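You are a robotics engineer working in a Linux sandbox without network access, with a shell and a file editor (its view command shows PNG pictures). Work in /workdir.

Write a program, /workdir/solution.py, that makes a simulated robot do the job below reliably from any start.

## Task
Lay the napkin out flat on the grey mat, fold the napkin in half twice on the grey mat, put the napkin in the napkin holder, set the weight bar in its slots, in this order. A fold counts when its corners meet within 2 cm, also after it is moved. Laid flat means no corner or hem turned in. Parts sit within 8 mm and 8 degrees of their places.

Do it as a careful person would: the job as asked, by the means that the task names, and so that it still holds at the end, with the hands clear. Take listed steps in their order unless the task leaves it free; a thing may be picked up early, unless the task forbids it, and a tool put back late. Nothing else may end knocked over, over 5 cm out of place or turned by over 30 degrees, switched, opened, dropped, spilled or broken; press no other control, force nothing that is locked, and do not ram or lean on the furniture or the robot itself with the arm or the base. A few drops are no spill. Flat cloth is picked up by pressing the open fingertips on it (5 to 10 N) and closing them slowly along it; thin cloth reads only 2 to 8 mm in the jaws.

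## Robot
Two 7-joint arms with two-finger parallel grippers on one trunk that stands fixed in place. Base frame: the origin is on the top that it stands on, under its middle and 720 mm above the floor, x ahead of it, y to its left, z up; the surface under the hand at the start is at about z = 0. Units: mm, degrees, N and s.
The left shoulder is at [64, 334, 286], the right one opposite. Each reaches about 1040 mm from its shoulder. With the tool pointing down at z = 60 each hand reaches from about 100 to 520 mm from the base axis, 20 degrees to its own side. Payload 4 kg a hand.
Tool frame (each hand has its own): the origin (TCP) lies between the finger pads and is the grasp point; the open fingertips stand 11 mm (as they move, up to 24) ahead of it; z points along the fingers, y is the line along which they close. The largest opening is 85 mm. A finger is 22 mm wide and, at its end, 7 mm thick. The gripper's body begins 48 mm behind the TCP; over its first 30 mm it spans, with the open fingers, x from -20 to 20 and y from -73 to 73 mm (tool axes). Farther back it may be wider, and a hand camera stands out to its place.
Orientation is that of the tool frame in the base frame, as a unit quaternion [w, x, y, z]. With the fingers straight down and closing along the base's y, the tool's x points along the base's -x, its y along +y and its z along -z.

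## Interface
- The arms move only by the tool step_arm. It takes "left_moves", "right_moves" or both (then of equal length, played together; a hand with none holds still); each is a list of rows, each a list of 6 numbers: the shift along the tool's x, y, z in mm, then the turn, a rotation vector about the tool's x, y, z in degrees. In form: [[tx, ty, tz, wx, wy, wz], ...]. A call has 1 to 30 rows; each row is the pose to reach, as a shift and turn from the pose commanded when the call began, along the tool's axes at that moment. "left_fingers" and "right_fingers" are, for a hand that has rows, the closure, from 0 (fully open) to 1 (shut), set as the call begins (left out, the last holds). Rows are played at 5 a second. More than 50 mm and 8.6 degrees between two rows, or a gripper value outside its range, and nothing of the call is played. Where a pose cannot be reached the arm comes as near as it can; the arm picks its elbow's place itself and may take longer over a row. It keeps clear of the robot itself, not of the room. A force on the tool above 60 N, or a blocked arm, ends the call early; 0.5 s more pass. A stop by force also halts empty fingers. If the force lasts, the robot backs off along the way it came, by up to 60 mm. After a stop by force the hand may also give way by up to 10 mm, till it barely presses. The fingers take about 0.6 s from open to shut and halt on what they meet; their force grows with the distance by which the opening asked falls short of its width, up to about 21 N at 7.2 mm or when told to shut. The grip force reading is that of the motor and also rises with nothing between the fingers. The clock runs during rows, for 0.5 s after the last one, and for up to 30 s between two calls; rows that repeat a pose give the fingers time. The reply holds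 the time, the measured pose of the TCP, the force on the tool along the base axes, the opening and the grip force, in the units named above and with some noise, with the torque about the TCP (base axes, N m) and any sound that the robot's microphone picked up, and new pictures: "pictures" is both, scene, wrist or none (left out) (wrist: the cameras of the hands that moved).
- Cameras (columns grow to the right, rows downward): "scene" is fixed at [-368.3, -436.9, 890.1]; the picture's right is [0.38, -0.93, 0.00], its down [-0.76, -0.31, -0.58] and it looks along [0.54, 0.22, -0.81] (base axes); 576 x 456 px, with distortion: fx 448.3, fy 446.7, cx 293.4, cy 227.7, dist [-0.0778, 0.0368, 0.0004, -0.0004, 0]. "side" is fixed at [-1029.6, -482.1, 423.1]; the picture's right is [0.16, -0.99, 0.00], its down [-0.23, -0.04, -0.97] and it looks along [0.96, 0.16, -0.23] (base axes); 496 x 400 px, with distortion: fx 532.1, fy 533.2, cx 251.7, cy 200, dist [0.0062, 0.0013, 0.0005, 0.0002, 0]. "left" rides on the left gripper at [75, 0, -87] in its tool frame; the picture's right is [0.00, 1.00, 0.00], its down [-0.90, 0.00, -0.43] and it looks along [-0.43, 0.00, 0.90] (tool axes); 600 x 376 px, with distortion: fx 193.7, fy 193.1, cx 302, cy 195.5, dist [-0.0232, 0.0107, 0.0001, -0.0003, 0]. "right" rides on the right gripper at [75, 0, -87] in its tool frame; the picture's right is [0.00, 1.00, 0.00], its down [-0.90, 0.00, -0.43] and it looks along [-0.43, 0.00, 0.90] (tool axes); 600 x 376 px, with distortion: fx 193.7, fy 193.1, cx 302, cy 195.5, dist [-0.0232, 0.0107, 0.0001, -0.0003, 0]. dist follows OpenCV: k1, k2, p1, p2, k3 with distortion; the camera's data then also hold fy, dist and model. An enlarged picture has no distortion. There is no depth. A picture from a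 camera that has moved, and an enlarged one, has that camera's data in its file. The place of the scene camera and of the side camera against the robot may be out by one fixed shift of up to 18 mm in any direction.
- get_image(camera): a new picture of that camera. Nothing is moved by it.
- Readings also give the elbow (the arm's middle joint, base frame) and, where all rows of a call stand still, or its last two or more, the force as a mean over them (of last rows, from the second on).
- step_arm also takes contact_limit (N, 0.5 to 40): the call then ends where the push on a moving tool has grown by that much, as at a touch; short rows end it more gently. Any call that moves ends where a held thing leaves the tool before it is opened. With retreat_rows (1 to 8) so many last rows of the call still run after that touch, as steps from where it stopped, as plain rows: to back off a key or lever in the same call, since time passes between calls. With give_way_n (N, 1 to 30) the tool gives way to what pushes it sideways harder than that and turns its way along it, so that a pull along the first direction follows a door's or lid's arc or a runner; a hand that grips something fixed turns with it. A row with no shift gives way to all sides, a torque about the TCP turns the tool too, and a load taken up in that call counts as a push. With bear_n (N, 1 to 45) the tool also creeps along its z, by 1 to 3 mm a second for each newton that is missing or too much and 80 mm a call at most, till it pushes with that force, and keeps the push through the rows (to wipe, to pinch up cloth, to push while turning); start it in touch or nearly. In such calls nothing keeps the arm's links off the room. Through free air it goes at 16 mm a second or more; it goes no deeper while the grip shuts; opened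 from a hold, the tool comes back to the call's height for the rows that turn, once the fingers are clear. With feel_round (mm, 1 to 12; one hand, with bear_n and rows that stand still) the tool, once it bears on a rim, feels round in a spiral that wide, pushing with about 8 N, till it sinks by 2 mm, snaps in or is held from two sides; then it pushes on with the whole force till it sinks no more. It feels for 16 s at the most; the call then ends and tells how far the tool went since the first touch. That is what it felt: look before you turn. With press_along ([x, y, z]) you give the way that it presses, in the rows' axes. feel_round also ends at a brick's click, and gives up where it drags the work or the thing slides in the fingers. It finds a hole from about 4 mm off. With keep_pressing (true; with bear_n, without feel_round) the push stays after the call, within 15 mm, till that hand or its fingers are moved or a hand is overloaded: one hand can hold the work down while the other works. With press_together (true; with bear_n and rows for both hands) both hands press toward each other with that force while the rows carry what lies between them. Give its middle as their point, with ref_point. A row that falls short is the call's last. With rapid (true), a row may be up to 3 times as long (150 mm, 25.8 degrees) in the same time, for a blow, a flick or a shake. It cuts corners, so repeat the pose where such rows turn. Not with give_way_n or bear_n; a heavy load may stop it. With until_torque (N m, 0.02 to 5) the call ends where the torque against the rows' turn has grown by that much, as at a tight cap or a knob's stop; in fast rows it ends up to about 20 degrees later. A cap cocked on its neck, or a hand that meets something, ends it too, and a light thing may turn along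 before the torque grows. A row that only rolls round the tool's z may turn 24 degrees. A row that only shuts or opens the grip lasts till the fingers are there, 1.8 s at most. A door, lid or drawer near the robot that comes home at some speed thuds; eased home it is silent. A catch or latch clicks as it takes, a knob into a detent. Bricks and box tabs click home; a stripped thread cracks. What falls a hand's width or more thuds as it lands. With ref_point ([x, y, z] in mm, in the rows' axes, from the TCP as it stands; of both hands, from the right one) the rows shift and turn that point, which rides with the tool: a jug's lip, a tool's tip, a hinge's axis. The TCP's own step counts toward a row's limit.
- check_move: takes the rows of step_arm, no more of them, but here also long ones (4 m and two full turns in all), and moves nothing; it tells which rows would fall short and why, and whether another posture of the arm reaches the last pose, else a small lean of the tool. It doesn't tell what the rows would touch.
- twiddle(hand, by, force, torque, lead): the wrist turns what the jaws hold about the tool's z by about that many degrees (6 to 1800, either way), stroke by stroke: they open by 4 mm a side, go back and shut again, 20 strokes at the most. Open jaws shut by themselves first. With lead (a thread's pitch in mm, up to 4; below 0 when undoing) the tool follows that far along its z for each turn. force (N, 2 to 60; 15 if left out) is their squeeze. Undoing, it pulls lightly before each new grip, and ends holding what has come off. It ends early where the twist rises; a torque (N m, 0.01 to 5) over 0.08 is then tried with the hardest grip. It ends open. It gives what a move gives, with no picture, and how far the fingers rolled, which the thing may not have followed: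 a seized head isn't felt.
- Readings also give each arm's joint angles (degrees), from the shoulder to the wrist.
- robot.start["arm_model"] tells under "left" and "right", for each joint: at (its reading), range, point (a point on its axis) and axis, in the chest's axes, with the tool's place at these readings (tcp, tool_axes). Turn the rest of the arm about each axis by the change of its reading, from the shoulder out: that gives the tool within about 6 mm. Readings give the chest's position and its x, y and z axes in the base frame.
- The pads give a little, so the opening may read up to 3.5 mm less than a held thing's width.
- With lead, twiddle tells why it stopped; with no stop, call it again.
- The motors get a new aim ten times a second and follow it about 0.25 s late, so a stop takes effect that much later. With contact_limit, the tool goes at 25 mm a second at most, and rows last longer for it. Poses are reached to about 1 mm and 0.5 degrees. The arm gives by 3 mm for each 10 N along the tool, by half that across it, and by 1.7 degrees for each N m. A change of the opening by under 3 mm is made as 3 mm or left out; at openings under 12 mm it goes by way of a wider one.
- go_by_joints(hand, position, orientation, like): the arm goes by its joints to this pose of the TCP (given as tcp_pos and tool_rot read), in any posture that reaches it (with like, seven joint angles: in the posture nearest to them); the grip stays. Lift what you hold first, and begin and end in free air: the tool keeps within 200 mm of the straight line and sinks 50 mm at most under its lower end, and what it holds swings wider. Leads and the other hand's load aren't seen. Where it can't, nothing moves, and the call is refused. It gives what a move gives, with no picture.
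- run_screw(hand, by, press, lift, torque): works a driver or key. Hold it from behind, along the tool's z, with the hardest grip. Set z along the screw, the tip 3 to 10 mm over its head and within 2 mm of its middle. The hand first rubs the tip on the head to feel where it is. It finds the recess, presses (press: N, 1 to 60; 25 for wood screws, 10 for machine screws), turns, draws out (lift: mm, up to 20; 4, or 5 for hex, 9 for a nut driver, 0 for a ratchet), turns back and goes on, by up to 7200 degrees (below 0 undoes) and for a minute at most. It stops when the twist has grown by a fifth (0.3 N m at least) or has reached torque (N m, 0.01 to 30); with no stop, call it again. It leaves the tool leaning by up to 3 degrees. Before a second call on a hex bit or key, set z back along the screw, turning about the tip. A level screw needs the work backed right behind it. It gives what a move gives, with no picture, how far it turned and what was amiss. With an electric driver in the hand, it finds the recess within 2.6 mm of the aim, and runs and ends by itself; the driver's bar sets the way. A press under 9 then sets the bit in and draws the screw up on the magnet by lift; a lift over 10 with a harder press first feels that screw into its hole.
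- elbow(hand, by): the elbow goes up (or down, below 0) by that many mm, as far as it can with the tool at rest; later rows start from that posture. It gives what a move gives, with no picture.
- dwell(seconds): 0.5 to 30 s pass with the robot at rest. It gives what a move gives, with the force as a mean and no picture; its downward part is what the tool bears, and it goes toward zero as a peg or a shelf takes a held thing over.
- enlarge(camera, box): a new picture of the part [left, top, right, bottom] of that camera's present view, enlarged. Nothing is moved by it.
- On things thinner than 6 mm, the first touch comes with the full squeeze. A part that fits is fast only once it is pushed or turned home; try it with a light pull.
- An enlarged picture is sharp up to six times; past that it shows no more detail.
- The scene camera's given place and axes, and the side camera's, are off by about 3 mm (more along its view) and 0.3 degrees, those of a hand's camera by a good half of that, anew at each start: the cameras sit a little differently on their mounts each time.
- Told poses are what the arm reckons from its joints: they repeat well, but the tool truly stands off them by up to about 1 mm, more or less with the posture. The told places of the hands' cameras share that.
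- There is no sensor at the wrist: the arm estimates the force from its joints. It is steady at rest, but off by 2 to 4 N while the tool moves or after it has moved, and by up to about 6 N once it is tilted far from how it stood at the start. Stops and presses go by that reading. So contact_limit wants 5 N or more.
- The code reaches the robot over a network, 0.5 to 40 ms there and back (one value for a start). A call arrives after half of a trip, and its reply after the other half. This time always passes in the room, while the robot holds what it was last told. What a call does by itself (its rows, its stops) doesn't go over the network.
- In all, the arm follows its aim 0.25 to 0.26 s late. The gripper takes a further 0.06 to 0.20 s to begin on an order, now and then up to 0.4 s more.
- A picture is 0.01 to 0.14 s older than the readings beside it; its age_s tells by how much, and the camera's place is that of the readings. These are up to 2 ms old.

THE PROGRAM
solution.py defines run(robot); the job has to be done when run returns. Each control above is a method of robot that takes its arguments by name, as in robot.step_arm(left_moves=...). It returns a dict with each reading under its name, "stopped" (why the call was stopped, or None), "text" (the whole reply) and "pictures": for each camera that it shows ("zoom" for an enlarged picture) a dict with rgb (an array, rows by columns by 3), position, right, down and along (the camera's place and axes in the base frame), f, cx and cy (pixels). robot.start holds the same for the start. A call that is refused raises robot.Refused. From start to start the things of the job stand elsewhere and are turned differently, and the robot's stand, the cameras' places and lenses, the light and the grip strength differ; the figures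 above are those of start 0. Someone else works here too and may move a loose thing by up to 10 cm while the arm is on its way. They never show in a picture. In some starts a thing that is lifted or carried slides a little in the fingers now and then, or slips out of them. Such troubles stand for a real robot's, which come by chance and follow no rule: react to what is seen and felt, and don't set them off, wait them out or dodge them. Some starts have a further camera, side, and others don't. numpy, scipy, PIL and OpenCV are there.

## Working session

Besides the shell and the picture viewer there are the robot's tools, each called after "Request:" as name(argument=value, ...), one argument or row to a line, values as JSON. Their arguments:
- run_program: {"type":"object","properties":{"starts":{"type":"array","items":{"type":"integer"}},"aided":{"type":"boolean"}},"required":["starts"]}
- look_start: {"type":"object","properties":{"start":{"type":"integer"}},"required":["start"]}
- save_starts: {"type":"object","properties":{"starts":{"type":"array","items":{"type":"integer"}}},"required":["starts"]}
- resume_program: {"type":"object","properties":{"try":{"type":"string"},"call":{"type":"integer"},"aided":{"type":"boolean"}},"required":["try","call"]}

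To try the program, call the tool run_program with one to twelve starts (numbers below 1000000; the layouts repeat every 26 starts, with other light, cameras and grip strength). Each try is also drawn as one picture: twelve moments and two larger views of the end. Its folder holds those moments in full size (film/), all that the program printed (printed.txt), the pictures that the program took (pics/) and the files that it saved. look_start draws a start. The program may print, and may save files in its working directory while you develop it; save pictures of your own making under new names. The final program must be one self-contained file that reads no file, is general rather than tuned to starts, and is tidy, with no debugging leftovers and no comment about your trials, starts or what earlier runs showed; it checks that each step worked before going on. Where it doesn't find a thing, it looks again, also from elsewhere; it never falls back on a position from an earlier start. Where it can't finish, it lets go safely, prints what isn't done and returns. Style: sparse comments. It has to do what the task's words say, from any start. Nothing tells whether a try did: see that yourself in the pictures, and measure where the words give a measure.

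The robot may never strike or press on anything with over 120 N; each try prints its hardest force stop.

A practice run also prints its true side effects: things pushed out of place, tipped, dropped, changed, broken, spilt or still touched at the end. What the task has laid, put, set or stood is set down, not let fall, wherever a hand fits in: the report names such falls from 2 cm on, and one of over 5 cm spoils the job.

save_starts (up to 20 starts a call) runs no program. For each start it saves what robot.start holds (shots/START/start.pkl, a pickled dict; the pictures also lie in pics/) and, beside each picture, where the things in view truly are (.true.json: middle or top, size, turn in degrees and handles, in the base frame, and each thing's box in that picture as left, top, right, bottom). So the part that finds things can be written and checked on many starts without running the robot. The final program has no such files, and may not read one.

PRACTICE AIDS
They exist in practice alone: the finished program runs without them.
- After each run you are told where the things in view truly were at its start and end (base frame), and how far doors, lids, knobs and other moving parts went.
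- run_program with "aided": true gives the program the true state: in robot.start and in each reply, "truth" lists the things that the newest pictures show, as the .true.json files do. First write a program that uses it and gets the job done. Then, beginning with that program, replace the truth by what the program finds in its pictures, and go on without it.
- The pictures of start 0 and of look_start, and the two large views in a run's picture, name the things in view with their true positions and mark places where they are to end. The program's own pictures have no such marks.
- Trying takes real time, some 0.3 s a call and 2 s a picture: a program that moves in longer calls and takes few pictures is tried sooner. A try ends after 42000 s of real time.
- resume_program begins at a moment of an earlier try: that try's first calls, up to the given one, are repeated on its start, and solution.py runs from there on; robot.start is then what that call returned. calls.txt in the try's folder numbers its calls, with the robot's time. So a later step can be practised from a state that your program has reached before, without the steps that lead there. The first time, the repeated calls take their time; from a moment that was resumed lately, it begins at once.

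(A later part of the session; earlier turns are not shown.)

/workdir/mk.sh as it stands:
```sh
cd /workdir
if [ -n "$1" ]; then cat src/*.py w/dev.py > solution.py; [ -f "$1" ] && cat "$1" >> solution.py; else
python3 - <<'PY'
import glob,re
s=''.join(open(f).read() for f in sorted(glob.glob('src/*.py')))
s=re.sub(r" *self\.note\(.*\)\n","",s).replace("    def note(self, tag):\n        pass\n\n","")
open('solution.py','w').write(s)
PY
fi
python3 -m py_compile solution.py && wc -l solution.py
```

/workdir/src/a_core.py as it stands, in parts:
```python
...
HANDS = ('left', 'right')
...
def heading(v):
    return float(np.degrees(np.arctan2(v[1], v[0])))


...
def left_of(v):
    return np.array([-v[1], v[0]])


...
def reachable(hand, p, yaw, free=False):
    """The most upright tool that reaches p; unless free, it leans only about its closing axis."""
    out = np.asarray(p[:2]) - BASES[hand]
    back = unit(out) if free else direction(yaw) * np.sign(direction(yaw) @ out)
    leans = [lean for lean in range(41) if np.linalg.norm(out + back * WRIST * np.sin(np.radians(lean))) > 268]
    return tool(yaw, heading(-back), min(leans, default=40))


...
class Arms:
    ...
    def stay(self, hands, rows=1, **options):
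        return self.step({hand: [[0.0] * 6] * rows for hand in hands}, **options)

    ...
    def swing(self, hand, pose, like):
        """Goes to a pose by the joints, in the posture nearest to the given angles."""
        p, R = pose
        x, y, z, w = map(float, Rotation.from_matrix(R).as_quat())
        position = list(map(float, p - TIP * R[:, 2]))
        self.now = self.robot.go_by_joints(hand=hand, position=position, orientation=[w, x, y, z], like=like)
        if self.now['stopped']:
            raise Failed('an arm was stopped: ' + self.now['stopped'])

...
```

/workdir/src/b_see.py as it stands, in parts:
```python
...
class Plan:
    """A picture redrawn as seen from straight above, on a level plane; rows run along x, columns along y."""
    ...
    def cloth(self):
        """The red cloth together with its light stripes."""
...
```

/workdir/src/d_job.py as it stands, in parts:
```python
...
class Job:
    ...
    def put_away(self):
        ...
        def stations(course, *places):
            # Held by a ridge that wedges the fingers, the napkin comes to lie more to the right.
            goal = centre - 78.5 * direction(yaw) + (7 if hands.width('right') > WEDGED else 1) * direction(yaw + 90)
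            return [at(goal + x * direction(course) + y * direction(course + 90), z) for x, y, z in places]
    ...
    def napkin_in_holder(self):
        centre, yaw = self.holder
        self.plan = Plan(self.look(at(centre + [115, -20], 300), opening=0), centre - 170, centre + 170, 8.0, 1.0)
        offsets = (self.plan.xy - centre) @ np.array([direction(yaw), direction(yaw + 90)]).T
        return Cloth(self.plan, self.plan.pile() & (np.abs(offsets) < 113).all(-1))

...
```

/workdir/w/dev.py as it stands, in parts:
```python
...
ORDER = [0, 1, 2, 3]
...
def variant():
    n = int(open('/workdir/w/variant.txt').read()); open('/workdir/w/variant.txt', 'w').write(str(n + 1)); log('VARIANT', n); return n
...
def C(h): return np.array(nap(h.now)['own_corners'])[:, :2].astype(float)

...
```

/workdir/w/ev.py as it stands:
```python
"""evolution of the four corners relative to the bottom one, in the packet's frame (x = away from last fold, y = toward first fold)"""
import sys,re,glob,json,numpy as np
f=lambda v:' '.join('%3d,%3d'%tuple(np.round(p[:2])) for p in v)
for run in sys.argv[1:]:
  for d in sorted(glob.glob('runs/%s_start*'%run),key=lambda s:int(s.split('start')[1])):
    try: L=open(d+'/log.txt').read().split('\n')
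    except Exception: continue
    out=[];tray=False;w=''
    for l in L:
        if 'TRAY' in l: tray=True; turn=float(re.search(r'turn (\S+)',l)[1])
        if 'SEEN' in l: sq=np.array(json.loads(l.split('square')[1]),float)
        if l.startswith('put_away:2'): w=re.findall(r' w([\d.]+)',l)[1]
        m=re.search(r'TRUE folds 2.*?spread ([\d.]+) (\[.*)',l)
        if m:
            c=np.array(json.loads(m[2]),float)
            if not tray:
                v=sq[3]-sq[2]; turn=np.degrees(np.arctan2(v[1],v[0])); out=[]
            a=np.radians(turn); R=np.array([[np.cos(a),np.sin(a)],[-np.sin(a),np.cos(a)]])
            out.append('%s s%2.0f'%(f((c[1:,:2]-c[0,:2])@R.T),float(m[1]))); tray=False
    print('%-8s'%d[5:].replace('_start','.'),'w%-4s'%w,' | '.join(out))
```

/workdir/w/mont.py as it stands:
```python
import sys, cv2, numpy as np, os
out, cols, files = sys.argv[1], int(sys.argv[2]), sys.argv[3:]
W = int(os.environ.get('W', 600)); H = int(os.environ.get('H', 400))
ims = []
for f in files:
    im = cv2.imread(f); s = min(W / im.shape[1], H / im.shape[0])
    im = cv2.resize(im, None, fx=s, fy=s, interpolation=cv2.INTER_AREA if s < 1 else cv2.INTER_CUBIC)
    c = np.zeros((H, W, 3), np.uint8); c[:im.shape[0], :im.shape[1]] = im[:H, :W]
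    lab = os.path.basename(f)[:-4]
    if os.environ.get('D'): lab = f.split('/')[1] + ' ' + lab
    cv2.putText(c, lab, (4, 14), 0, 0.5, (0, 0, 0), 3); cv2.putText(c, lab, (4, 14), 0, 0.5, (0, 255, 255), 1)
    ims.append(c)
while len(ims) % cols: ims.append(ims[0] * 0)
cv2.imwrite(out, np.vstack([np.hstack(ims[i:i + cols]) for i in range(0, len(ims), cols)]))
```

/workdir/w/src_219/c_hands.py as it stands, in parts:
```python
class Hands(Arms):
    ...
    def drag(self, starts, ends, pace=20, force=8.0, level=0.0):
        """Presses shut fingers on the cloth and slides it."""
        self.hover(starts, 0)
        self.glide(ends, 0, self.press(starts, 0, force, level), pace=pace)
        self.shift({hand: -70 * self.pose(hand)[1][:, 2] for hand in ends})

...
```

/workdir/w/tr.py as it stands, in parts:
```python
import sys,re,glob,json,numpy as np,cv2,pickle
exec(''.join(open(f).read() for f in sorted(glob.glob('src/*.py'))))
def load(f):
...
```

```bash
cd /workdir && python3 w/ev.py 209 216 224 240 | cut -c1-200
```

```text
209.170  w2.3    8,  1   8,  0   4, -1 s 9 | -22,  2   5,  5   4, -1 s27 |   4, 10  12,  8   7,  0 s15
209.171  w2.4    4, -1   7, -5   0, -5 s10 | -22,  0   0,  0   0, -6 s24 |  -6,  4   1,  0   0, -6 s13
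209.172  w2.5    3,  9   2,  5   2, -5 s16 | -28,  1  -6,  2   0, -6 s29 |  -7,  5  -2,  2   0, -6 s14 |  -8,  6  -2,  2   0, -6 s16
209.173  w2.4   -6, -7   4, -8   3, -5 s10 | -27, -2  -5,  0   1, -5 s29 |  -6,  2   9,  3  11, -2 s18
209.174  w2.4   -7, -8   7, -7   2, -6 s14 | -24, -4  -2, -1   0, -6 s25 |  -5,  3   9,  3  10, -2 s16
209.175  w2.3    2,  1   5,  0   2, -5 s11 | -16,  5   0,  6   2, -3 s21 |  -8,  6   1,  6   3, -3 s16
209.176  w2.3   -7, -4  -8, -6   7, -1 s17 | -21, -3  -8, -4   4, -1 s26 |   1,  3   4,  1  10,  2 s10
209.177  w1.9   -6,  9  -1,  4   4,  0 s15 | -36,  7  -2,  7   3,  1 s39
209.178  w2.4    0,  9  -1,  6   7,  4 s10 | -25,  2  -7,  6   1,  3 s26 |  -1,  7   2,  7   4,  4 s 8
209.179  w2.4   -6,  1   0, -4   1,-11 s17 | -25,  0  -6,  0  -1,-10 s27 | -10, -4   3, -2   4,-12 s18
209.180  w2.4   -5, -1  -2, -1   1, -4 s10 | -31, -3  -8,  0   0, -5 s32 | -13,  4  -4,  0   0, -5 s17 |  -8,  6  -1, -1   1, -6 s17 |  -6,  7  -1, -1   1, -6 s16
209.181  w2.4   -3, -3  -1, -2   5, -5 s10 | -24, -1  -6,  1   0, -4 s25 |  -5,  1  10,  5  12, -1 s18
216.177  w2.4   -7, -4  -5, -3   1, -4 s10 | -27, -3 -10, -2  -3, -5 s28 | -13,  2  -4,  0  -3, -5 s14
216.182  w2.3   -5, -4  -6, -6   2, -4 s 9 | -23, -4  -9, -4  -2, -5 s24 |  -7, -1   0, -3   1, -5 s10
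216.183  w2.4    1,  3   6, -1   2, -3 s10 | -20,  5   2,  4   3, -4 s26 |   0,  4  16,  5   6, -4 s18
216.184  w2.3   -7,  3   1,  3   1, -3 s11 | -25,  2  -5,  4  -1, -4 s26 | -12,  7  -2,  4  -1, -4 s17
216.185  w2.4   -3, -8   5,-10  -1, -8 s12 | -35,-13  -7, -8  -2,-10 s37 | -13, -5  -3, -7  -2,-10 s15 |  -8, -1  -2, -7  -1,-10 s12
216.186  w2.8   -4, -3   3, -4   3, -3 s 8 | -22, -4  -4, -1  -1, -4 s23 |  -6,  0   6,  2   5, -1 s12
216.187  w2.5   -1, -4   6, -6   1, -7 s11 | -30, -2  -2,  2   1, -6 s32 | -12,  2  -1,  0   2, -6 s17
216.188  w2.7    2, -7  11, -8   1, -9 s14 | -18, -5   4, -4   3,-10 s22 |  -3, -2   5, -4   3,-10 s10
216.189  w2.5   -5, -6   8, -6   0, -6 s13 | -28, -2  -6,  1  -1, -6 s28 |  -9,  2   0,  1   0, -7 s14
216.190  w2.4   -3, -5   4, -2   4, -2 s10 | -27, -2  -6,  1  -1, -2 s28 |  -4,  0   7,  2   8,  1 s13
216.191  w2.7   -2, -4   0, -3   2, -6 s10 | -15, -3   1, -1   3, -6 s20 |  -4,  0   5,  1   7, -4 s14
216.192  w2.4    3,  2  11, -5   5, -5 s12 | -33, -6  -3, -2   1, -6 s34 | -10,  2  -1, -2   2, -5 s15
224.210  w2.3   -3, -6  -3, -8   5, -6 s15 | -33, -7 -31, -6   3, -6 s37 | -10, -2 -18, -8   3, -7 s22 |   0,  0 -10, -7   4, -7 s15
224.217  w2.6   -2, -4   7, -4   3, -8 s10 | -31, -4  -3,  0   2, -8 s34 | -14,  0  -1,  0   2, -9 s20 | -14,  0  -1, -1   2, -9 s19 | -12,  0   0, -1   3, -9 s18 | -11,  0   1, -1   3, -9 s17 | -10, 
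224.218  w2.2   -3,-11   8,-14   3,-10 s17 | -21, -8  -3, -8   2,-11 s24 |  -6, -6   0, -8   3,-11 s11
224.219  w2.7    2, -7  10,-10   2, -9 s15 | -18, -2  -1, -4   0, -9 s20 |  -4,  2   0, -4   1, -9 s13
224.220  w2.5   -4,  1  -2,  1   4, -3 s13 | -24,  1  -7,  2   0, -3 s25 |  -3,  6  10,  8  11,  2 s17
224.221  w2.3   12, -2  16, -9   2, -6 s18 | -18, -8  -1,-12  -2, -7 s20 |  -5, -5  10, -8  -1, -7 s15
224.222  w2.9  -11,  0   4,  4  -4,-11 s18 | -28,  0  -5,  6  -5,-10 s28 | -16,  0  -2,  4  -5,-11 s16 | -14, -1  -1,  4  -4,-11 s16 | -14, -2  -1,  3  -4,-11 s15
224.223  w2.3    2,-10   9,-10   1,-10 s14 | -20, -5  -3, -4   0, -9 s21 |  -5, -2   3, -2   1, -9 s10
224.224  w2.4    1, -3   5, -6   1, -7 s 9 | -22,  1  -1, -1   0, -7 s24 |  -8,  3   3,  0   0, -7 s14
224.225  w2.3   -4, -5  -6,-10   1,-10 s17 | -37,-14  -4, -9   1,-11 s39 | -23,-12  -3, -9   1,-11 s26 |  -5, -7   0, -9   2,-11 s11
224.226  w2.5   -4, -2   0, -3   4, -7 s14 | -24, -1  -5,  0   1, -7 s26 | -12,  4  -4,  0   0, -7 s17 | -10,  3  -2,  0   1, -7 s15
224.227  w2.8   -6, -3   0, -2   2, -6 s10 | -23, -2  -6,  0   0, -6 s24 |  -8,  3   5,  4   9, -3 s18
240.240  w2.3   14, -7  19, -9   3, -3 s21 | -10,-11   4,-10  -2, -2 s15 |   3,-10  12, -8  -2, -2 s15
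240.241  w2.4   -4, -1  -1, -5   1, -5 s 9 | -30, -1  -6, -1   0, -5 s31 |  -9, -6   3, -5   1, -7 s12
240.242  w2.3   -1, -1   3,  0   3, -4 s 9 | -23,  1  -4,  3   0, -3 s24 |  -1, -3  14,  0   2, -3 s15
240.243  w2.7   -5, -3   1, -2   4, -5 s14 | -24, -3  -6, -1   1, -6 s26 |  -6, -3   4, -2   7, -6 s15
240.244  w2.5    1,  2   5, -4   1, -5 s 9 | -22,  7  -4,  5   0, -5 s25 | -12, -2  -1,  3   1, -6 s15 |  -7, -1   3,  2   1, -6 s11
240.245  w2.3    3, -4   6, -2   4, -4 s11 | -30, -6  -1,  0   3, -5 s33 |  -4, -5   2, -2   3, -5 s 9
240.246  w2.3   -2,  2   3,  3   3, -4 s10 | -21,  1  -5,  3  -1, -5 s22 |  -7, -1   2,  1   0, -5 s10
240.247  w2.3   -4,  9  -1,  3   1, -4 s16 | -20,  9  -5,  6  -2, -3 s23 | -11,  0  -2,  4  -1, -4 s12 |  -9, -2   1,  3  -1, -4 s11
240.248  w2.9    4, -4  11, -4   3, -4 s12 | -17,  0  -1,  2   1, -5 s20 |  -2, -2  14,  0   2, -6 s16
240.249  w2.3    4, -1   9, -4   1, -5 s11 | -27,  2   0,  3   0, -5 s28 | -10, -9   4,  0   2, -6 s17 |  -6, -9   6,  0   2, -6 s15
240.250  w2.4   11,  2  19,  2  -9, 18 s33 | -12,  8   6, 12 -10, 14 s20 |   7,  9  19, 11 -10, 15 s30
240.251  w2.8    3, -6   8, -8   1, -7 s12 | -17,  2  -2,  0   0, -7 s20 |  -4, -6   8, -6   2, -8 s12
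```

View /workdir/start0/pics/000_scene.png

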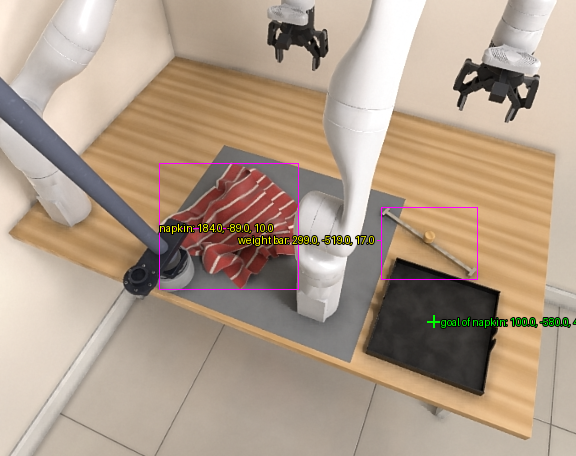

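```bash
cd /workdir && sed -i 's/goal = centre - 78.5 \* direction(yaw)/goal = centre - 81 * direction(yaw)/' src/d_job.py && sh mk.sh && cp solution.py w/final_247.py
```

```text
1285 solution.py
```

Request:
run_program(
  starts=[264,265,266,267,268,269,270,271,272,273,274,275],
)

```text
start 264: the program ran to its end; ended at 428 s after 223 calls; force stops 0; side effects: none; picture: runs/247_start264/film.png
truly, at the start (base frame, mm): napkin middle [215.0, -120.0, 10.0], its own corners [[74.0, 35.0, 1.0], [73.0, -244.0, 1.0], [212.0, -250.0, 13.0], [299.0, 17.0, 2.0]], 57% lying open; grey mat top [182.0, -180.0, 0.0], turned -90.0 degrees; napkin holder top [100.0, -580.0, 4.0], turned -90.0 degrees; weight bar middle [283.0, -641.0, 17.0], turned 79.0 degrees; napkin holder middle [100.0, -580.0, 21.0], turned -90.0 degrees
truly, at the end (base frame, mm): napkin middle [101.0, -581.0, 8.0], its own corners [[191.0, -669.0, 5.0], [183.0, -672.0, 10.0], [195.0, -667.0, 10.0], [191.0, -675.0, 5.0]], 25% lying open; grey mat top [182.0, -180.0, 0.0], turned -90.0 degrees; napkin holder top [100.0, -580.0, 4.0], turned -90.0 degrees; weight bar middle [101.0, -582.0, 35.0], turned -90.0 degrees; napkin holder middle [100.0, -580.0, 21.0], turned -90.0 degrees

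start 265: the program ran to its end; ended at 348 s after 168 calls; force stops 0; side effects: none; picture: runs/247_start265/film.png
truly, at the start (base frame, mm): napkin middle [235.0, -65.0, 12.0], its own corners [[85.0, 71.0, 14.0], [97.0, -201.0, 1.0], [256.0, -192.0, 2.0], [367.0, 108.0, 3.0]], 56% lying open; grey mat top [182.0, -130.0, 0.0], turned -90.0 degrees; napkin holder top [100.0, -530.0, 4.0], turned -90.0 degrees; weight bar middle [296.0, -474.0, 17.0], turned -77.0 degrees
truly, at the end (base frame, mm): napkin middle [106.0, -526.0, 9.0], its own corners [[194.0, -612.0, 5.0], [186.0, -614.0, 12.0], [197.0, -610.0, 14.0], [198.0, -617.0, 5.0]], 26% lying open; grey mat top [182.0, -130.0, 0.0], turned -90.0 degrees; napkin holder top [100.0, -530.0, 4.0], turned -90.0 degrees; weight bar middle [100.0, -530.0, 35.0], turned -90.0 degrees; napkin holder middle [100.0, -530.0, 21.0], turned -90.0 degrees

start 266: the program ran to its end; ended at 375 s after 181 calls; force stops 0; side effects: none; picture: runs/247_start266/film.png
truly, at the start (base frame, mm): napkin middle [223.0, -140.0, 10.0], its own corners [[77.0, 4.0, 1.0], [87.0, -268.0, 1.0], [228.0, -286.0, 1.0], [293.0, 24.0, 1.0]], 55% lying open; grey mat top [182.0, -180.0, 0.0], turned -90.0 degrees; napkin holder top [100.0, -580.0, 4.0], turned -90.0 degrees; weight bar middle [298.0, -495.0, 17.0], turned -94.0 degrees; napkin holder middle [100.0, -580.0, 21.0], turned -90.0 degrees
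truly, at the end (base frame, mm): napkin middle [99.0, -579.0, 8.0], its own corners [[189.0, -662.0, 5.0], [184.0, -670.0, 8.0], [195.0, -664.0, 8.0], [188.0, -673.0, 5.0]], 26% lying open; grey mat top [182.0, -180.0, 0.0], turned -90.0 degrees; napkin holder top [100.0, -580.0, 4.0], turned -90.0 degrees; weight bar middle [99.0, -581.0, 35.0], turned -90.0 degrees; napkin holder middle [100.0, -580.0, 21.0], turned -90.0 degrees

start 267: the program ran to its end; ended at 342 s after 166 calls; force stops 0; side effects: none; picture: runs/247_start267/film.png
truly, at the start (base frame, mm): napkin middle [267.0, -108.0, 11.0], its own corners [[80.0, -24.0, 1.0], [197.0, -272.0, 1.0], [341.0, -230.0, 4.0], [317.0, 104.0, 4.0]], 58% lying open; grey mat top [182.0, -180.0, 0.0], turned -90.0 degrees; napkin holder top [100.0, -580.0, 4.0], turned -90.0 degrees; weight bar middle [271.0, -450.0, 17.0], turned -79.0 degrees; napkin holder middle [100.0, -580.0, 21.0], turned -90.0 degrees
truly, at the end (base frame, mm): napkin middle [101.0, -581.0, 8.0], its own corners [[188.0, -664.0, 5.0], [185.0, -674.0, 9.0], [195.0, -672.0, 8.0], [186.0, -676.0, 5.0]], 26% lying open; grey mat top [182.0, -180.0, 0.0], turned -90.0 degrees; napkin holder top [100.0, -580.0, 4.0], turned -90.0 degrees; weight bar middle [100.0, -582.0, 35.0], turned -90.0 degrees; napkin holder middle [100.0, -580.0, 21.0], turned -90.0 degrees

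start 268: the program ran to its end; ended at 414 s after 200 calls; force stops 0; side effects: none; picture: runs/247_start268/film.png
truly, at the start (base frame, mm): napkin middle [208.0, -118.0, 11.0], its own corners [[108.0, 52.0, 1.0], [57.0, -217.0, 1.0], [187.0, -249.0, 6.0], [298.0, 14.0, 1.0]], 52% lying open; grey mat top [182.0, -180.0, 0.0], turned -90.0 degrees; napkin holder top [100.0, -580.0, 4.0], turned -90.0 degrees; weight bar middle [275.0, -477.0, 17.0], turned -91.0 degrees
truly, at the end (base frame, mm): napkin middle [107.0, -576.0, 8.0], its own corners [[200.0, -660.0, 5.0], [197.0, -660.0, 9.0], [210.0, -657.0, 8.0], [200.0, -664.0, 6.0]], 26% lying open; grey mat top [182.0, -180.0, 0.0], turned -90.0 degrees; napkin holder top [100.0, -580.0, 4.0], turned -90.0 degrees; weight bar middle [101.0, -579.0, 35.0], turned -90.0 degrees; napkin holder middle [100.0, -580.0, 21.0], turned -90.0 degrees

start 269: the program ran to its end; ended at 360 s after 178 calls; force stops 0; side effects: none; picture: runs/247_start269/film.png
truly, at the start (base frame, mm): napkin middle [263.0, -126.0, 12.0], its own corners [[169.0, 49.0, 1.0], [106.0, -214.0, 1.0], [229.0, -245.0, 19.0], [394.0, 11.0, 32.0]], 51% lying open; grey mat top [182.0, -180.0, 0.0], turned -90.0 degrees; napkin holder top [100.0, -580.0, 4.0], turned -90.0 degrees; weight bar middle [274.0, -534.0, 17.0], turned -89.0 degrees; napkin holder middle [100.0, -580.0, 21.0], turned -90.0 degrees
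truly, at the end (base frame, mm): napkin middle [106.0, -579.0, 8.0], its own corners [[189.0, -670.0, 5.0], [187.0, -672.0, 8.0], [202.0, -672.0, 7.0], [189.0, -674.0, 6.0]], 26% lying open; grey mat top [182.0, -180.0, 0.0], turned -90.0 degrees; napkin holder top [100.0, -580.0, 4.0], turned -90.0 degrees; weight bar middle [100.0, -580.0, 35.0], turned -90.0 degrees; napkin holder middle [100.0, -580.0, 21.0], turned -90.0 degrees

start 270: the program ran to its end; ended at 422 s after 217 calls; force stops 0; side effects: none; picture: runs/247_start270/film.png
truly, at the start (base frame, mm): napkin middle [213.0, -107.0, 10.0], its own corners [[58.0, 20.0, 1.0], [100.0, -248.0, 1.0], [217.0, -226.0, 25.0], [264.0, 46.0, 2.0]], 54% lying open; grey mat top [182.0, -180.0, 0.0], turned -90.0 degrees; napkin holder top [100.0, -580.0, 4.0], turned -90.0 degrees; weight bar middle [275.0, -670.0, 17.0], turned 80.0 degrees; napkin holder middle [100.0, -580.0, 21.0], turned -90.0 degrees
truly, at the end (base frame, mm): napkin middle [107.0, -585.0, 8.0], its own corners [[194.0, -676.0, 5.0], [187.0, -677.0, 10.0], [191.0, -678.0, 9.0], [196.0, -681.0, 5.0]], 26% lying open; grey mat top [182.0, -180.0, 0.0], turned -90.0 degrees; napkin holder top [100.0, -580.0, 4.0], turned -90.0 degrees; weight bar middle [101.0, -581.0, 35.0], turned 90.0 degrees; napkin holder middle [100.0, -580.0, 21.0], turned -90.0 degrees

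start 271: the program ran to its end; ended at 349 s after 174 calls; force stops 0; side effects: none; picture: runs/247_start271/film.png
truly, at the start (base frame, mm): napkin middle [199.0, -152.0, 10.0], its own corners [[139.0, 38.0, 1.0], [30.0, -213.0, 1.0], [144.0, -271.0, 18.0], [402.0, -52.0, 21.0]], 54% lying open; grey mat top [182.0, -180.0, 0.0], turned -90.0 degrees; napkin holder top [100.0, -580.0, 4.0], turned -90.0 degrees; weight bar middle [298.0, -572.0, 17.0], turned -77.0 degrees
truly, at the end (base frame, mm): napkin middle [98.0, -583.0, 9.0], its own corners [[182.0, -670.0, 5.0], [175.0, -678.0, 8.0], [194.0, -674.0, 9.0], [184.0, -677.0, 6.0]], 26% lying open; grey mat top [182.0, -180.0, 0.0], turned -90.0 degrees; napkin holder top [100.0, -580.0, 4.0], turned -90.0 degrees; weight bar middle [100.0, -581.0, 35.0], turned -90.0 degrees; napkin holder middle [100.0, -580.0, 21.0], turned -90.0 degrees

start 272: the program ran to its end; ended at 388 s after 199 calls; force stops 0; side effects: none; picture: runs/247_start272/film.png
truly, at the start (base frame, mm): napkin middle [193.0, -150.0, 11.0], its own corners [[129.0, 37.0, 1.0], [25.0, -216.0, 1.0], [153.0, -303.0, 2.0], [294.0, -48.0, 3.0]], 53% lying open; grey mat top [182.0, -180.0, 0.0], turned -90.0 degrees; napkin holder top [100.0, -580.0, 4.0], turned -90.0 degrees; weight bar middle [278.0, -510.0, 17.0], turned 93.0 degrees; napkin holder middle [100.0, -580.0, 21.0], turned -90.0 degrees
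truly, at the end (base frame, mm): napkin middle [112.0, -578.0, 10.0], its own corners [[199.0, -659.0, 5.0], [198.0, -667.0, 14.0], [207.0, -663.0, 12.0], [203.0, -669.0, 5.0]], 25% lying open; grey mat top [182.0, -180.0, 0.0], turned -90.0 degrees; napkin holder top [100.0, -580.0, 4.0], turned -90.0 degrees; weight bar middle [100.0, -582.0, 35.0], turned 90.0 degrees; napkin holder middle [100.0, -580.0, 21.0], turned -90.0 degrees

start 273: the program ran to its end; ended at 348 s after 172 calls; force stops 0; side effects: none; picture: runs/247_start273/film.png
truly, at the start (base frame, mm): napkin middle [233.0, -118.0, 10.0], its own corners [[52.0, -37.0, 1.0], [171.0, -284.0, 1.0], [328.0, -260.0, 4.0], [222.0, 45.0, 1.0]], 53% lying open; grey mat top [182.0, -180.0, 0.0], turned -90.0 degrees; napkin holder top [100.0, -580.0, 4.0], turned -90.0 degrees; weight bar middle [298.0, -532.0, 17.0], turned -82.0 degrees
truly, at the end (base frame, mm): napkin middle [104.0, -579.0, 10.0], its own corners [[182.0, -670.0, 5.0], [180.0, -673.0, 9.0], [201.0, -672.0, 8.0], [189.0, -676.0, 5.0]], 26% lying open; grey mat top [182.0, -180.0, 0.0], turned -90.0 degrees; napkin holder top [100.0, -580.0, 4.0], turned -90.0 degrees; weight bar middle [100.0, -582.0, 35.0], turned -90.0 degrees; napkin holder middle [100.0, -580.0, 21.0], turned -90.0 degrees

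start 274: the program ran to its end; ended at 368 s after 178 calls; force stops 0; side effects: none; picture: runs/247_start274/film.png
truly, at the start (base frame, mm): napkin middle [218.0, -121.0, 11.0], its own corners [[155.0, 64.0, 1.0], [55.0, -190.0, 1.0], [170.0, -231.0, 19.0], [315.0, -20.0, 4.0]], 52% lying open; grey mat top [182.0, -180.0, 0.0], turned -90.0 degrees; napkin holder top [100.0, -580.0, 4.0], turned -90.0 degrees; weight bar middle [280.0, -570.0, 17.0], turned -98.0 degrees; napkin holder middle [100.0, -580.0, 21.0], turned -90.0 degrees
truly, at the end (base frame, mm): napkin middle [107.0, -583.0, 8.0], its own corners [[192.0, -671.0, 5.0], [192.0, -673.0, 8.0], [207.0, -670.0, 7.0], [196.0, -674.0, 6.0]], 27% lying open; grey mat top [182.0, -180.0, 0.0], turned -90.0 degrees; napkin holder top [100.0, -580.0, 4.0], turned -90.0 degrees; weight bar middle [100.0, -581.0, 35.0], turned -90.0 degrees; napkin holder middle [100.0, -580.0, 21.0], turned -90.0 degrees

start 275: the program ran to its end; ended at 342 s after 166 calls; force stops 0; side effects: none; picture: runs/247_start275/film.png
truly, at the start (base frame, mm): napkin middle [253.0, -35.0, 11.0], its own corners [[91.0, 86.0, 1.0], [154.0, -182.0, 1.0], [311.0, -185.0, 3.0], [283.0, 127.0, 2.0]], 54% lying open; grey mat top [182.0, -180.0, 0.0], turned -90.0 degrees; napkin holder top [100.0, -580.0, 4.0], turned -90.0 degrees; weight bar middle [294.0, -616.0, 17.0], turned -77.0 degrees; napkin holder middle [100.0, -580.0, 21.0], turned -90.0 degrees
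truly, at the end (base frame, mm): napkin middle [102.0, -582.0, 8.0], its own corners [[189.0, -676.0, 5.0], [182.0, -673.0, 12.0], [189.0, -675.0, 13.0], [186.0, -679.0, 5.0]], 26% lying open; grey mat top [182.0, -180.0, 0.0], turned -90.0 degrees; napkin holder top [100.0, -580.0, 4.0], turned -90.0 degrees; weight bar middle [100.0, -580.0, 35.0], turned -90.0 degrees; napkin holder middle [100.0, -580.0, 21.0], turned -90.0 degrees
```

```bash
cd /workdir && cat > w/ab.py <<'E'
import sys,re,glob,json,numpy as np
f=lambda v:' '.join('%3d,%3d'%tuple(np.round(p[:2])) for p in v)
for run in sys.argv[1:]:
  for d in sorted(glob.glob('runs/%s_start*'%run),key=lambda s:int(s.split('start')[1])):
    try: L=open(d+'/log.txt').read().split('\n')
    except Exception: continue
    T=[np.array(json.loads(m[3])) for l in L for m in [re.search(r'TRUE folds 2.*?mid (\[.*?\]).*spread ([\d.]+) (\[.*)',l)] if m]
    E=[np.array(json.loads(m[1])) for l in L for m in [re.search(r'\| (\[\[.*?\]\])',l)] if m]
    if T: print(d[5:], f(E[-1]-T[-1]))
E
python3 w/ab.py 224 240; D=1 W=600 H=376 python3 w/mont.py w/m0.png 2 $(for s in 273 272; do ls runs/247_start$s/pics/*_right.png | tail -12 | head -0; done) 2>/dev/null; for s in 271 272 273; do ls runs/247_start$s/pics/*png | tail -18 | xargs -n1 basename | tr '\n' ' '; echo; done
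```

```text
224_start210   0,  0   0,  0   1,  0   0,  0
224_start217   0,  0   0,  0  -1,  0   0,  0
224_start218   0,  0   0,  0   0,  0   0,  0
224_start219   0,  0   0,  0   0,  0   0,  0
224_start220   0,  0   0,  0   0,  0   0,  0
224_start221   0,  0   0,  0   0,  0   0,  0
224_start222   0,  0   0,  0   0,  0   0,  0
224_start223   0,  0   0, -1   0,  0   0,  0
224_start224   0,  0   0,  0   0,  0   0,  0
224_start225   0,  0   0,  0   0,  0   0,  0
224_start226   0,  0   0,  0   0,  0   0,  0
224_start227   0,  0   0,  0   0,  0   0,  0
240_start240   0,  0   0,  0   0,  0   0,  0
240_start241   0,  0   0,  0   0,  0   0,  0
240_start242   0,  0   0,  0   0,  0   0,  0
240_start243   0,  0   0,  0   0,  0   0,  0
240_start244   0,  0   0,  0   0,  0   0, -1
240_start245   0,  0   0,  0   0,  0   0,  0
240_start246   1,  0   0,  0   1,  0   0,  0
240_start247   0,  0   0,  0   0,  0   0,  0
240_start248   0,  0   0,  0   0,  0   0,  0
240_start249   0,  0   0,  0   0, -1   0,  0
240_start250   0,  0   0,  0   0,  0   0,  0
240_start251   0,  0   0,  0   0,  0   0,  0
149_right.png 150_right.png 152_right.png 164_right.png 170_right.png 172_right.png 178_right.png 182_right.png 183_right.png 184_right.png 185_right.png 189_right.png 198_right.png 199_right.png 200_right.png 201_right.png 204_right.png 211_right.png 
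184_right.png 191_right.png 195_right.png 196_right.png 197_right.png 198_right.png 201_right.png 209_right.png 210_right.png 211_right.png 213_right.png 216_right.png 224_right.png 225_right.png 226_right.png 227_right.png 231_right.png 237_right.png 
148_right.png 149_right.png 151_right.png 163_right.png 169_right.png 171_right.png 176_right.png 180_right.png 181_right.png 182_right.png 183_right.png 187_right.png 196_right.png 197_right.png 198_right.png 199_right.png 202_right.png 209_right.png 
```

```bash
cd /workdir && cat > w/trp.py <<'E'
# tray plans of a try, from its pics: python3 w/trp.py out.png RUN_startN ...
import sys,glob,json,numpy as np,cv2
exec(''.join(open(f).read() for f in sorted(glob.glob('src/*.py'))))
def load(p):
    c=json.load(open(p[:-4]+'.json')); c['rgb']=cv2.imread(p)[...,::-1]; return c
rows=[]
for d in sys.argv[2:]:
    ims=[]
    for p in sorted(glob.glob('runs/%s/pics/*_right.png'%d)):
        c=load(p); pos=np.array(c['position'])
        if abs(pos[0]-215)<10 and abs(pos[2]-300)<10:
            ctr=pos[:2]-[115,-20]; P=Plan(c,ctr-130,ctr+130,8.0,0.65)
            im=np.clip(P.rgb,0,255).astype(np.uint8)[::-1,::-1,::-1].copy(); cv2.putText(im,d[-3:]+' '+p[-13:-10],(3,14),0,.5,(255,255,255)); ims.append(im)
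    rows.append(ims[:1]+ims[1:][-2:])
n=max(map(len,rows))
cv2.imwrite(sys.argv[1],np.vstack([np.hstack(r+[r[0]*0]*(n-len(r))) for r in rows]))
E
cat runs/247_start273/pics/169_right.json; python3 w/trp.py w/m0.png 247_start271 247_start272 247_start273
```

```text
{"position": [213.2, -601.6, 301.0], "right": [0.0057, 1.0, 0.0001], "down": [0.9999, -0.0057, 0.0105], "along": [0.0105, 0.0, -0.9999], "f": 193.7, "cx": 302.0, "cy": 195.5, "fy": 193.1, "dist": [-0.0232, 0.0107, 0.0001, -0.0003, 0], "model": "radial", "age_s": 0.042}
```

View /workdir/w/m0.png

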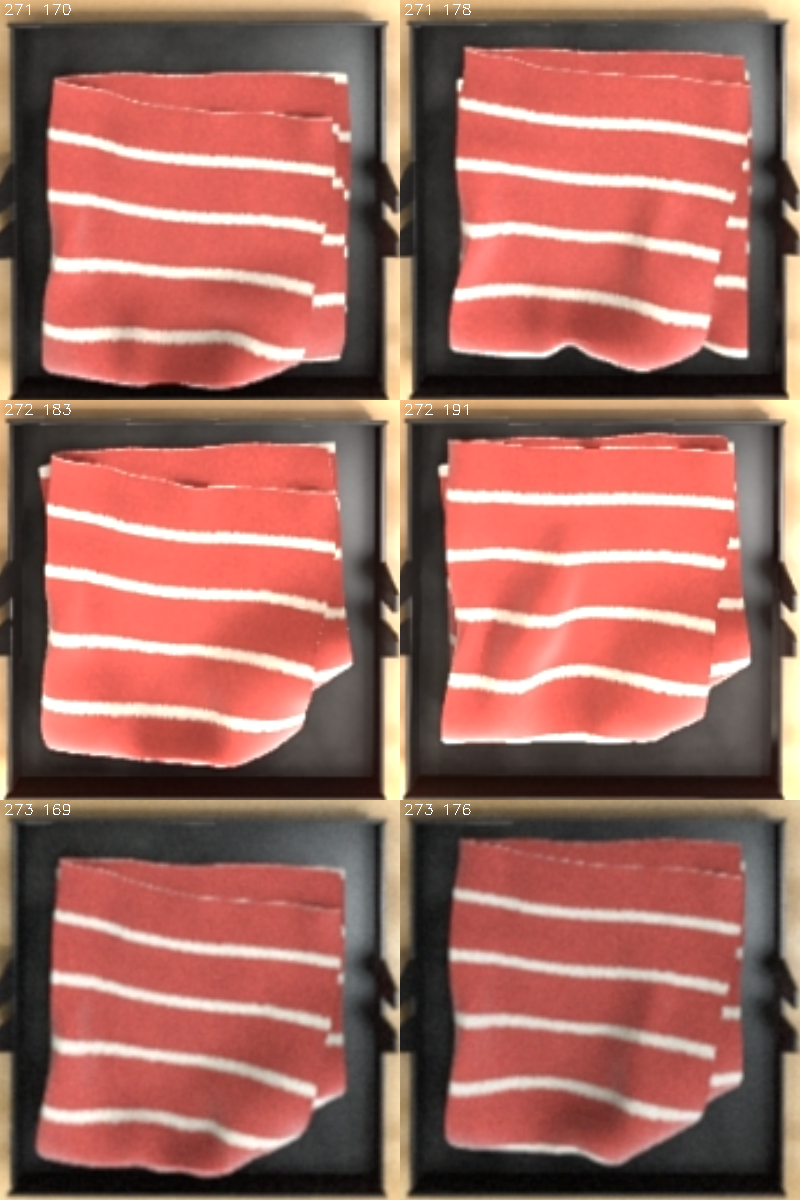

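```bash
cd /workdir && cat > w/trq.py <<'E'
# first and last tray plan of many tries: python3 w/trq.py out.png cols RUN ...
import sys,glob,json,numpy as np,cv2
exec(''.join(open(f).read() for f in sorted(glob.glob('src/*.py'))))
def load(p):
    c=json.load(open(p[:-4]+'.json')); c['rgb']=cv2.imread(p)[...,::-1]; return c
tiles=[]; cols=int(sys.argv[2])
for run in sys.argv[3:]:
  for d in sorted(glob.glob('runs/%s_start*'%run)):
    ims=[]
    for p in sorted(glob.glob(d+'/pics/*_right.png')):
        c=json.load(open(p[:-4]+'.json')); pos=np.array(c['position'])
        if abs(pos[0]-215)<10 and abs(pos[2]-300)<10:
            c=load(p); ctr=pos[:2]-[115,-20]; P=Plan(c,ctr-125,ctr+124.5,8.0,1.25)
            im=np.clip(P.rgb,0,255).astype(np.uint8)[::-1,::-1,::-1].copy(); cv2.putText(im,d[5:].replace('_start','.')+' %d'%len(ims),(3,14),0,.45,(255,255,255)); ims.append(im)
    if ims: tiles+=[ims[0],ims[-1]]
tiles+=[tiles[0]*0]*(-len(tiles)%cols)
cv2.imwrite(sys.argv[1],np.vstack([np.hstack(tiles[i:i+cols]) for i in range(0,len(tiles),cols)]))
E
python3 w/trq.py w/m0.png 8 246 247
```

```text
(no output)
```

View /workdir/w/m0.png

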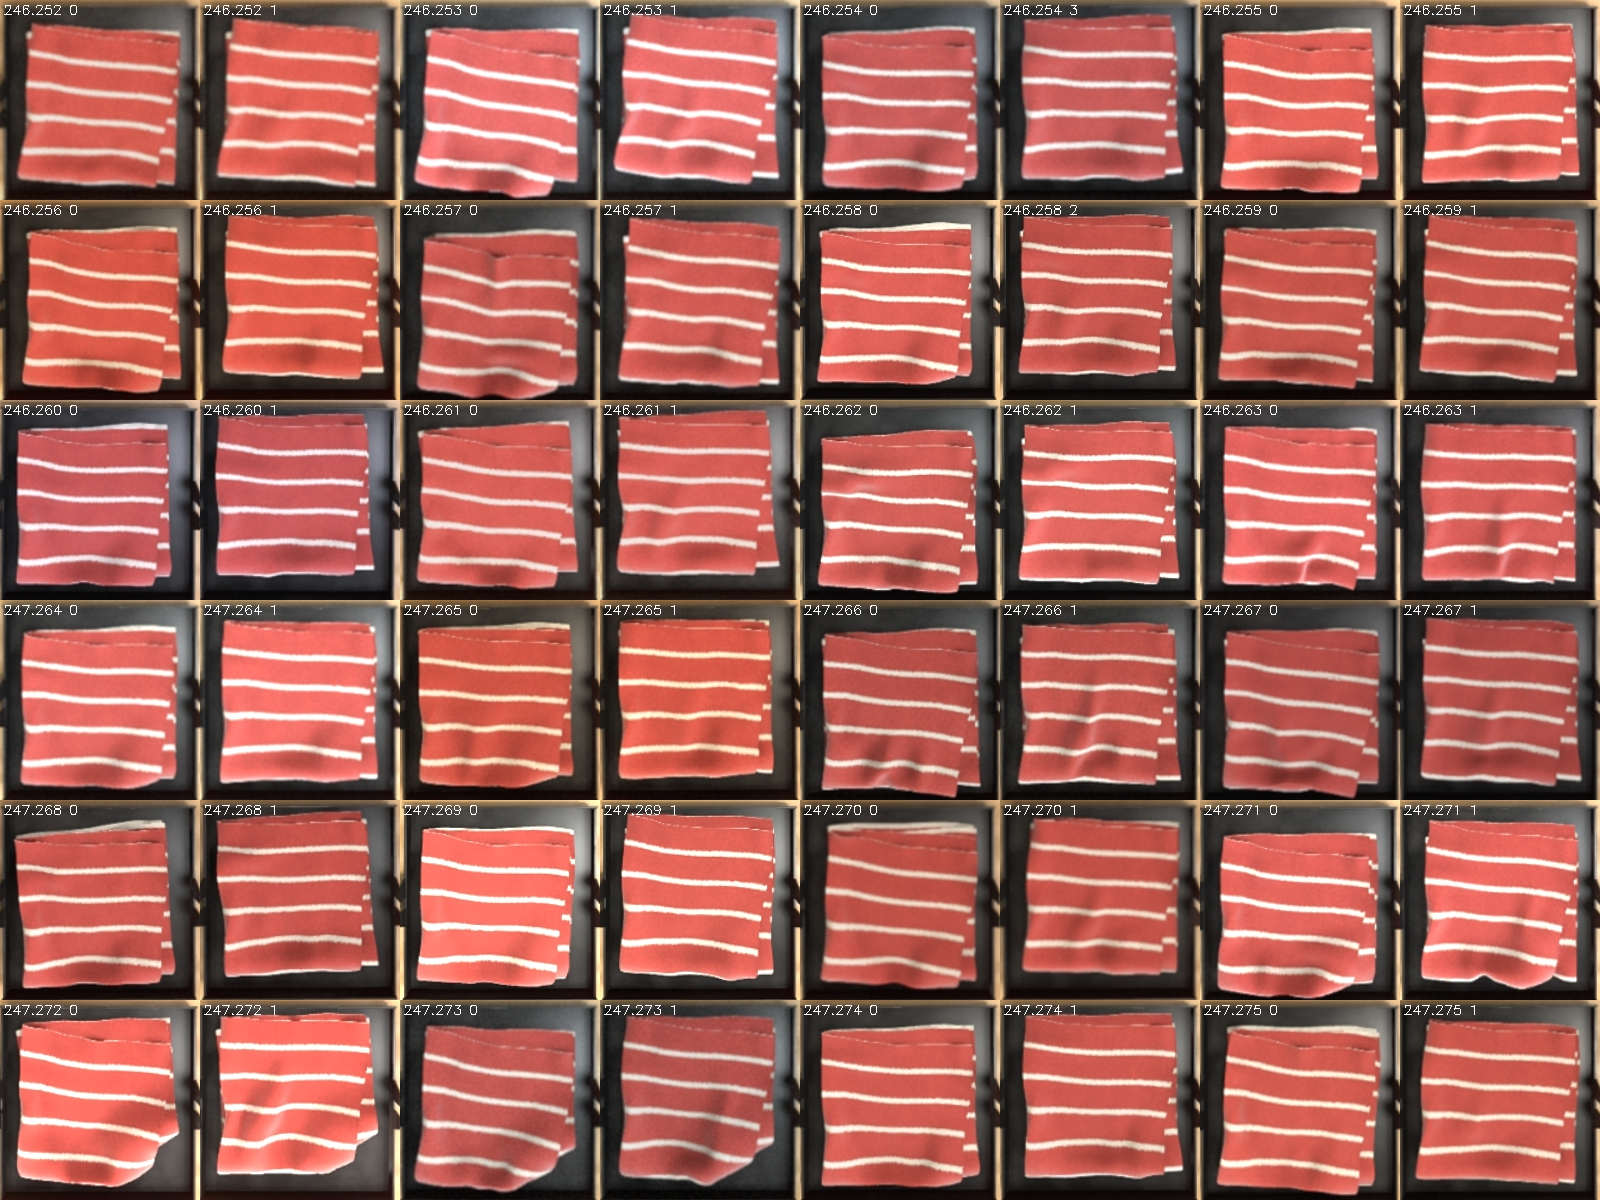

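```bash
cd /workdir; cat w/e29.py; for r in 230 231 232 233 234 235 236 237 238 239; do for d in runs/${r}_start*; do echo "== $d"; grep -h "VARIANT\|REL\|  X" $d/log.txt | cut -c1-150; done; done
```

```text
_init = Job.__init__
def init(self, robot):
    _init(self, robot); self.parked = self.stowed = True; self.folds = 2; self.lack = 30
    self.mat = np.array([182., -180]); self.stripes = {'left': 43., 'right': 35.}
    self.hands.stay(HANDS, pictures='wrist'); self.holder = np.array([100., -580]), 0.
Job.__init__ = init
VARS = [(45, 50, 1.5, 0), (25, 55, 1.3, 0), (45, 50, 1.5, 0.3), (30, 80, 1.5, 0.2)]
def tidy(self):
    h = self.hands; cloth = self.napkin_in_holder(); back, side, gain, out = VARS[variant() % len(VARS)]; force = 4.5
    c0 = C(h); far, inward = cloth.far, left_of(cloth.far)
    top = np.argmin(c0[:, 0]); low = top ^ 1
    ORDER[:] = [low, top, 3 - top, 3 - low]; c0 = C(h)
    start = c0[1] - back * far + side * inward
    end = start + gain * ((c0[0] - c0[1]) @ far - 2) * (far - out * inward)
    R = reachable('right', start, heading(far) + 90)
    if force: h.drag({'right': (start, R)}, {'right': (end, R)}, 5, force, 8.0)
    else:
        h.hover({'right': (start, R)}, 0); h.glide({'right': (start, R)}, 0, {'right': 30}); h.glide({'right': (start, R)}, 0, {'right': 8.5}, pace=8); h.glide({'right': (end, R)}, 0, {'right': 8.5}, pace=5); h.rise(['right'])
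    self.napkin_in_holder(); c = C(h)
    f = lambda v: ' '.join('%3d,%3d' % tuple(p) for p in v)
    print('V', back, side, gain, out, f(c0[1:] - c0[0]), '->', f(c[1:] - c[0]))
    self.done = True
Job.tidy = tidy
== runs/230_start233
VARIANT 0
== runs/231_start233
VARIANT 1
== runs/232_start233
VARIANT 2
== runs/233_start233
VARIANT 3
== runs/234_start233
VARIANT 4
== runs/235_start233
VARIANT 5
== runs/236_start233
VARIANT 0
== runs/237_start233
VARIANT 1
== runs/238_start233
VARIANT 2
== runs/239_start233
VARIANT 3
```

```bash
cd /workdir && for r in 230 231 232 233 234 235 236 237 238 239; do cat runs/${r}_start*/printed.txt; done; grep -h "^VARS" runs/230_start233/solution.py; cat callat.sh; for s in 271 273; do grep -n "" runs/247_start$s/calls.txt | sed -n 120,140p | tr '\n' ';'; echo; done; cat runs/247_start273/pics/169_right.json >/dev/null
```

```text
V 45 50 4.5 -24, -2  -4,  3   0, -8 -> -12,  3  -1,  3   0, -8
V 45 90 4.5 -24, -2  -4,  3   0, -8 -> -13,  1  -4,  3   0, -8
V 45 12 0 -24, -2  -4,  3   0, -8 -> -20,  0  -4,  3   0, -8
V 20 12 4.5 -24, -2  -4,  3   0, -8 ->  -6,  1  11,  5  12, -4
V 90 12 4.5 -24, -2  -4,  3   0, -8 -> -17,  1  -1,  5   0, -8
V 45 50 0 -24, -2  -4,  3   0, -8 -> -24, -2  -4,  3   0, -8
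V 45 50 1.5 0 -24, -2  -4,  3   0, -8 ->   3,  4  11,  4   0, -8
V 25 55 1.3 0 -24, -2  -4,  3   0, -8 ->   3,  1  18,  4   2, -8
V 45 50 1.5 0.3 -24, -2  -4,  3   0, -8 ->   5, -8  19, -2   0, -8
V 30 80 1.5 0.2 -24, -2  -4,  3   0, -8 ->   1, -4  11, -1   0, -8
VARS = [(45, 50, 4.5), (45, 90, 4.5), (45, 12, 0), (20, 12, 4.5), (90, 12, 4.5), (45, 50, 0), (20, 50, 4.5), (45, 12, 4.5)]
# usage: callat.sh RUN REGEX : call number of the last step before the first log line that matches
cd /workdir; t=$(awk -v r="$2" '$0 ~ r {print t; exit} / t[0-9]+\.[0-9] r/ {match($0,/ t[0-9]+\.[0-9]/); t=substr($0,RSTART+2,RLENGTH-2)}' runs/$1/log.txt); grep " $t s" runs/$1/calls.txt | head -1
120:120 231.5 s step_arm;121:121 235.0 s step_arm;122:122 238.1 s step_arm;123:123 239.6 s step_arm;124:124 240.5 s step_arm;125:125 241.4 s step_arm;126:126 242.6 s step_arm;127:127 244.5 s step_arm;128:128 245.6 s step_arm;129:129 246.8 s step_arm;130:130 247.7 s step_arm;131:131 248.8 s step_arm;132:132 249.7 s step_arm;133:133 254.7 s step_arm;134:134 260.7 s step_arm;135:135 261.8 s step_arm;136:136 262.9 s step_arm;137:137 264.8 s step_arm;138:138 269.2 s step_arm;139:139 272.9 s step_arm;140:140 274.1 s step_arm;
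120:120 235.8 s step_arm;121:121 239.5 s step_arm;122:122 241.8 s step_arm;123:123 242.7 s step_arm;124:124 243.6 s step_arm;125:125 245.6 s step_arm;126:126 246.9 s step_arm;127:127 248.5 s step_arm;128:128 249.7 s step_arm;129:129 250.6 s step_arm;130:130 251.7 s step_arm;131:131 252.8 s step_arm;132:132 257.8 s step_arm;133:133 263.5 s step_arm;134:134 264.6 s step_arm;135:135 265.7 s step_arm;136:136 267.6 s step_arm;137:137 271.3 s step_arm;138:138 275.0 s step_arm;139:139 276.1 s step_arm;140:140 277.1 s step_arm;
```

```bash
cd /workdir && cat > w/e32.py <<'E'

_init = Job.__init__
def init(self, robot):
    _init(self, robot); self.parked = self.stowed = True; self.folds = 2; self.lack = 30
    self.mat = np.array([182., -180]); self.stripes = {'left': 43., 'right': 35.}
    self.hands.stay(HANDS, pictures='wrist'); self.holder = np.array([100., -580]), 0.
Job.__init__ = init
VARS = eval(open('/workdir/w/vars.txt').read())
def tidy(self):
    h = self.hands; cloth = self.napkin_in_holder(); strokes = VARS[variant() % len(VARS)]
    c0 = C(h); far, inward = cloth.far, left_of(cloth.far)
    top = np.argmin(c0[:, 0]); low = top ^ 1
    ORDER[:] = [low, top, 3 - top, 3 - low]; c = C(h)
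    f = lambda v: ' '.join('%3d,%3d' % tuple(p) for p in v)
    out = f(c[1:] - c[0])
    for back, side, length, outw, force, pace in strokes:
        start = c[1] - back * far + side * inward
        end = start + length * far - outw * inward
        R = reachable('right', start, heading(far) + 90)
        h.drag({'right': (start, R)}, {'right': (end, R)}, pace, force, 8.0)
        self.napkin_in_holder(); c = C(h)
        out += '\n   %s -> %s' % ((back, side, length, outw, force, pace), f(c[1:] - c[0]))
    print(out)
    self.done = True
Job.tidy = tidy
E
echo "[[(40,20,20,3,4.5,5),(40,20,12,2,4.5,5)],[(40,20,20,3,4.5,5),(40,20,12,2,4.5,5)],[(90,45,22,5,4.5,5),(90,45,15,3,4.5,5)],[(90,45,22,5,4.5,5),(90,45,15,3,4.5,5)]]" > w/vars.txt; echo 0 > w/variant.txt; sh mk.sh w/e32.py
```

```text
1552 solution.py
```

Request:
resume_program(
  try="247_start273",
  call=136,
  aided=true,
)

```text
start 273: the program ran to its end; ended at 295 s after 16 calls; force stops 0; side effects: none; picture: runs/248_start273/film.png
truly, at the start (base frame, mm): napkin middle [233.0, -118.0, 10.0], its own corners [[52.0, -37.0, 1.0], [171.0, -284.0, 1.0], [328.0, -260.0, 4.0], [222.0, 45.0, 1.0]], 53% lying open; grey mat top [182.0, -180.0, 0.0], turned -90.0 degrees; napkin holder top [100.0, -580.0, 4.0], turned -90.0 degrees; weight bar middle [298.0, -532.0, 17.0], turned -82.0 degrees
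truly, at the end (base frame, mm): napkin middle [103.0, -580.0, 10.0], its own corners [[182.0, -670.0, 5.0], [183.0, -674.0, 8.0], [201.0, -672.0, 8.0], [193.0, -674.0, 5.0]], 25% lying open; grey mat top [182.0, -180.0, 0.0], turned -90.0 degrees; napkin holder top [100.0, -580.0, 4.0], turned -90.0 degrees; weight bar middle [598.0, -571.0, 17.0], turned 91.0 degrees; napkin holder middle [100.0, -580.0, 21.0], turned -90.0 degrees
-23, -1   2, -2   3, -5
   (40, 20, 20, 3, 4.5, 5) ->  -7, -4  12, -1   8, -5
   (40, 20, 12, 2, 4.5, 5) ->   1, -4  19, -2  11, -4
```

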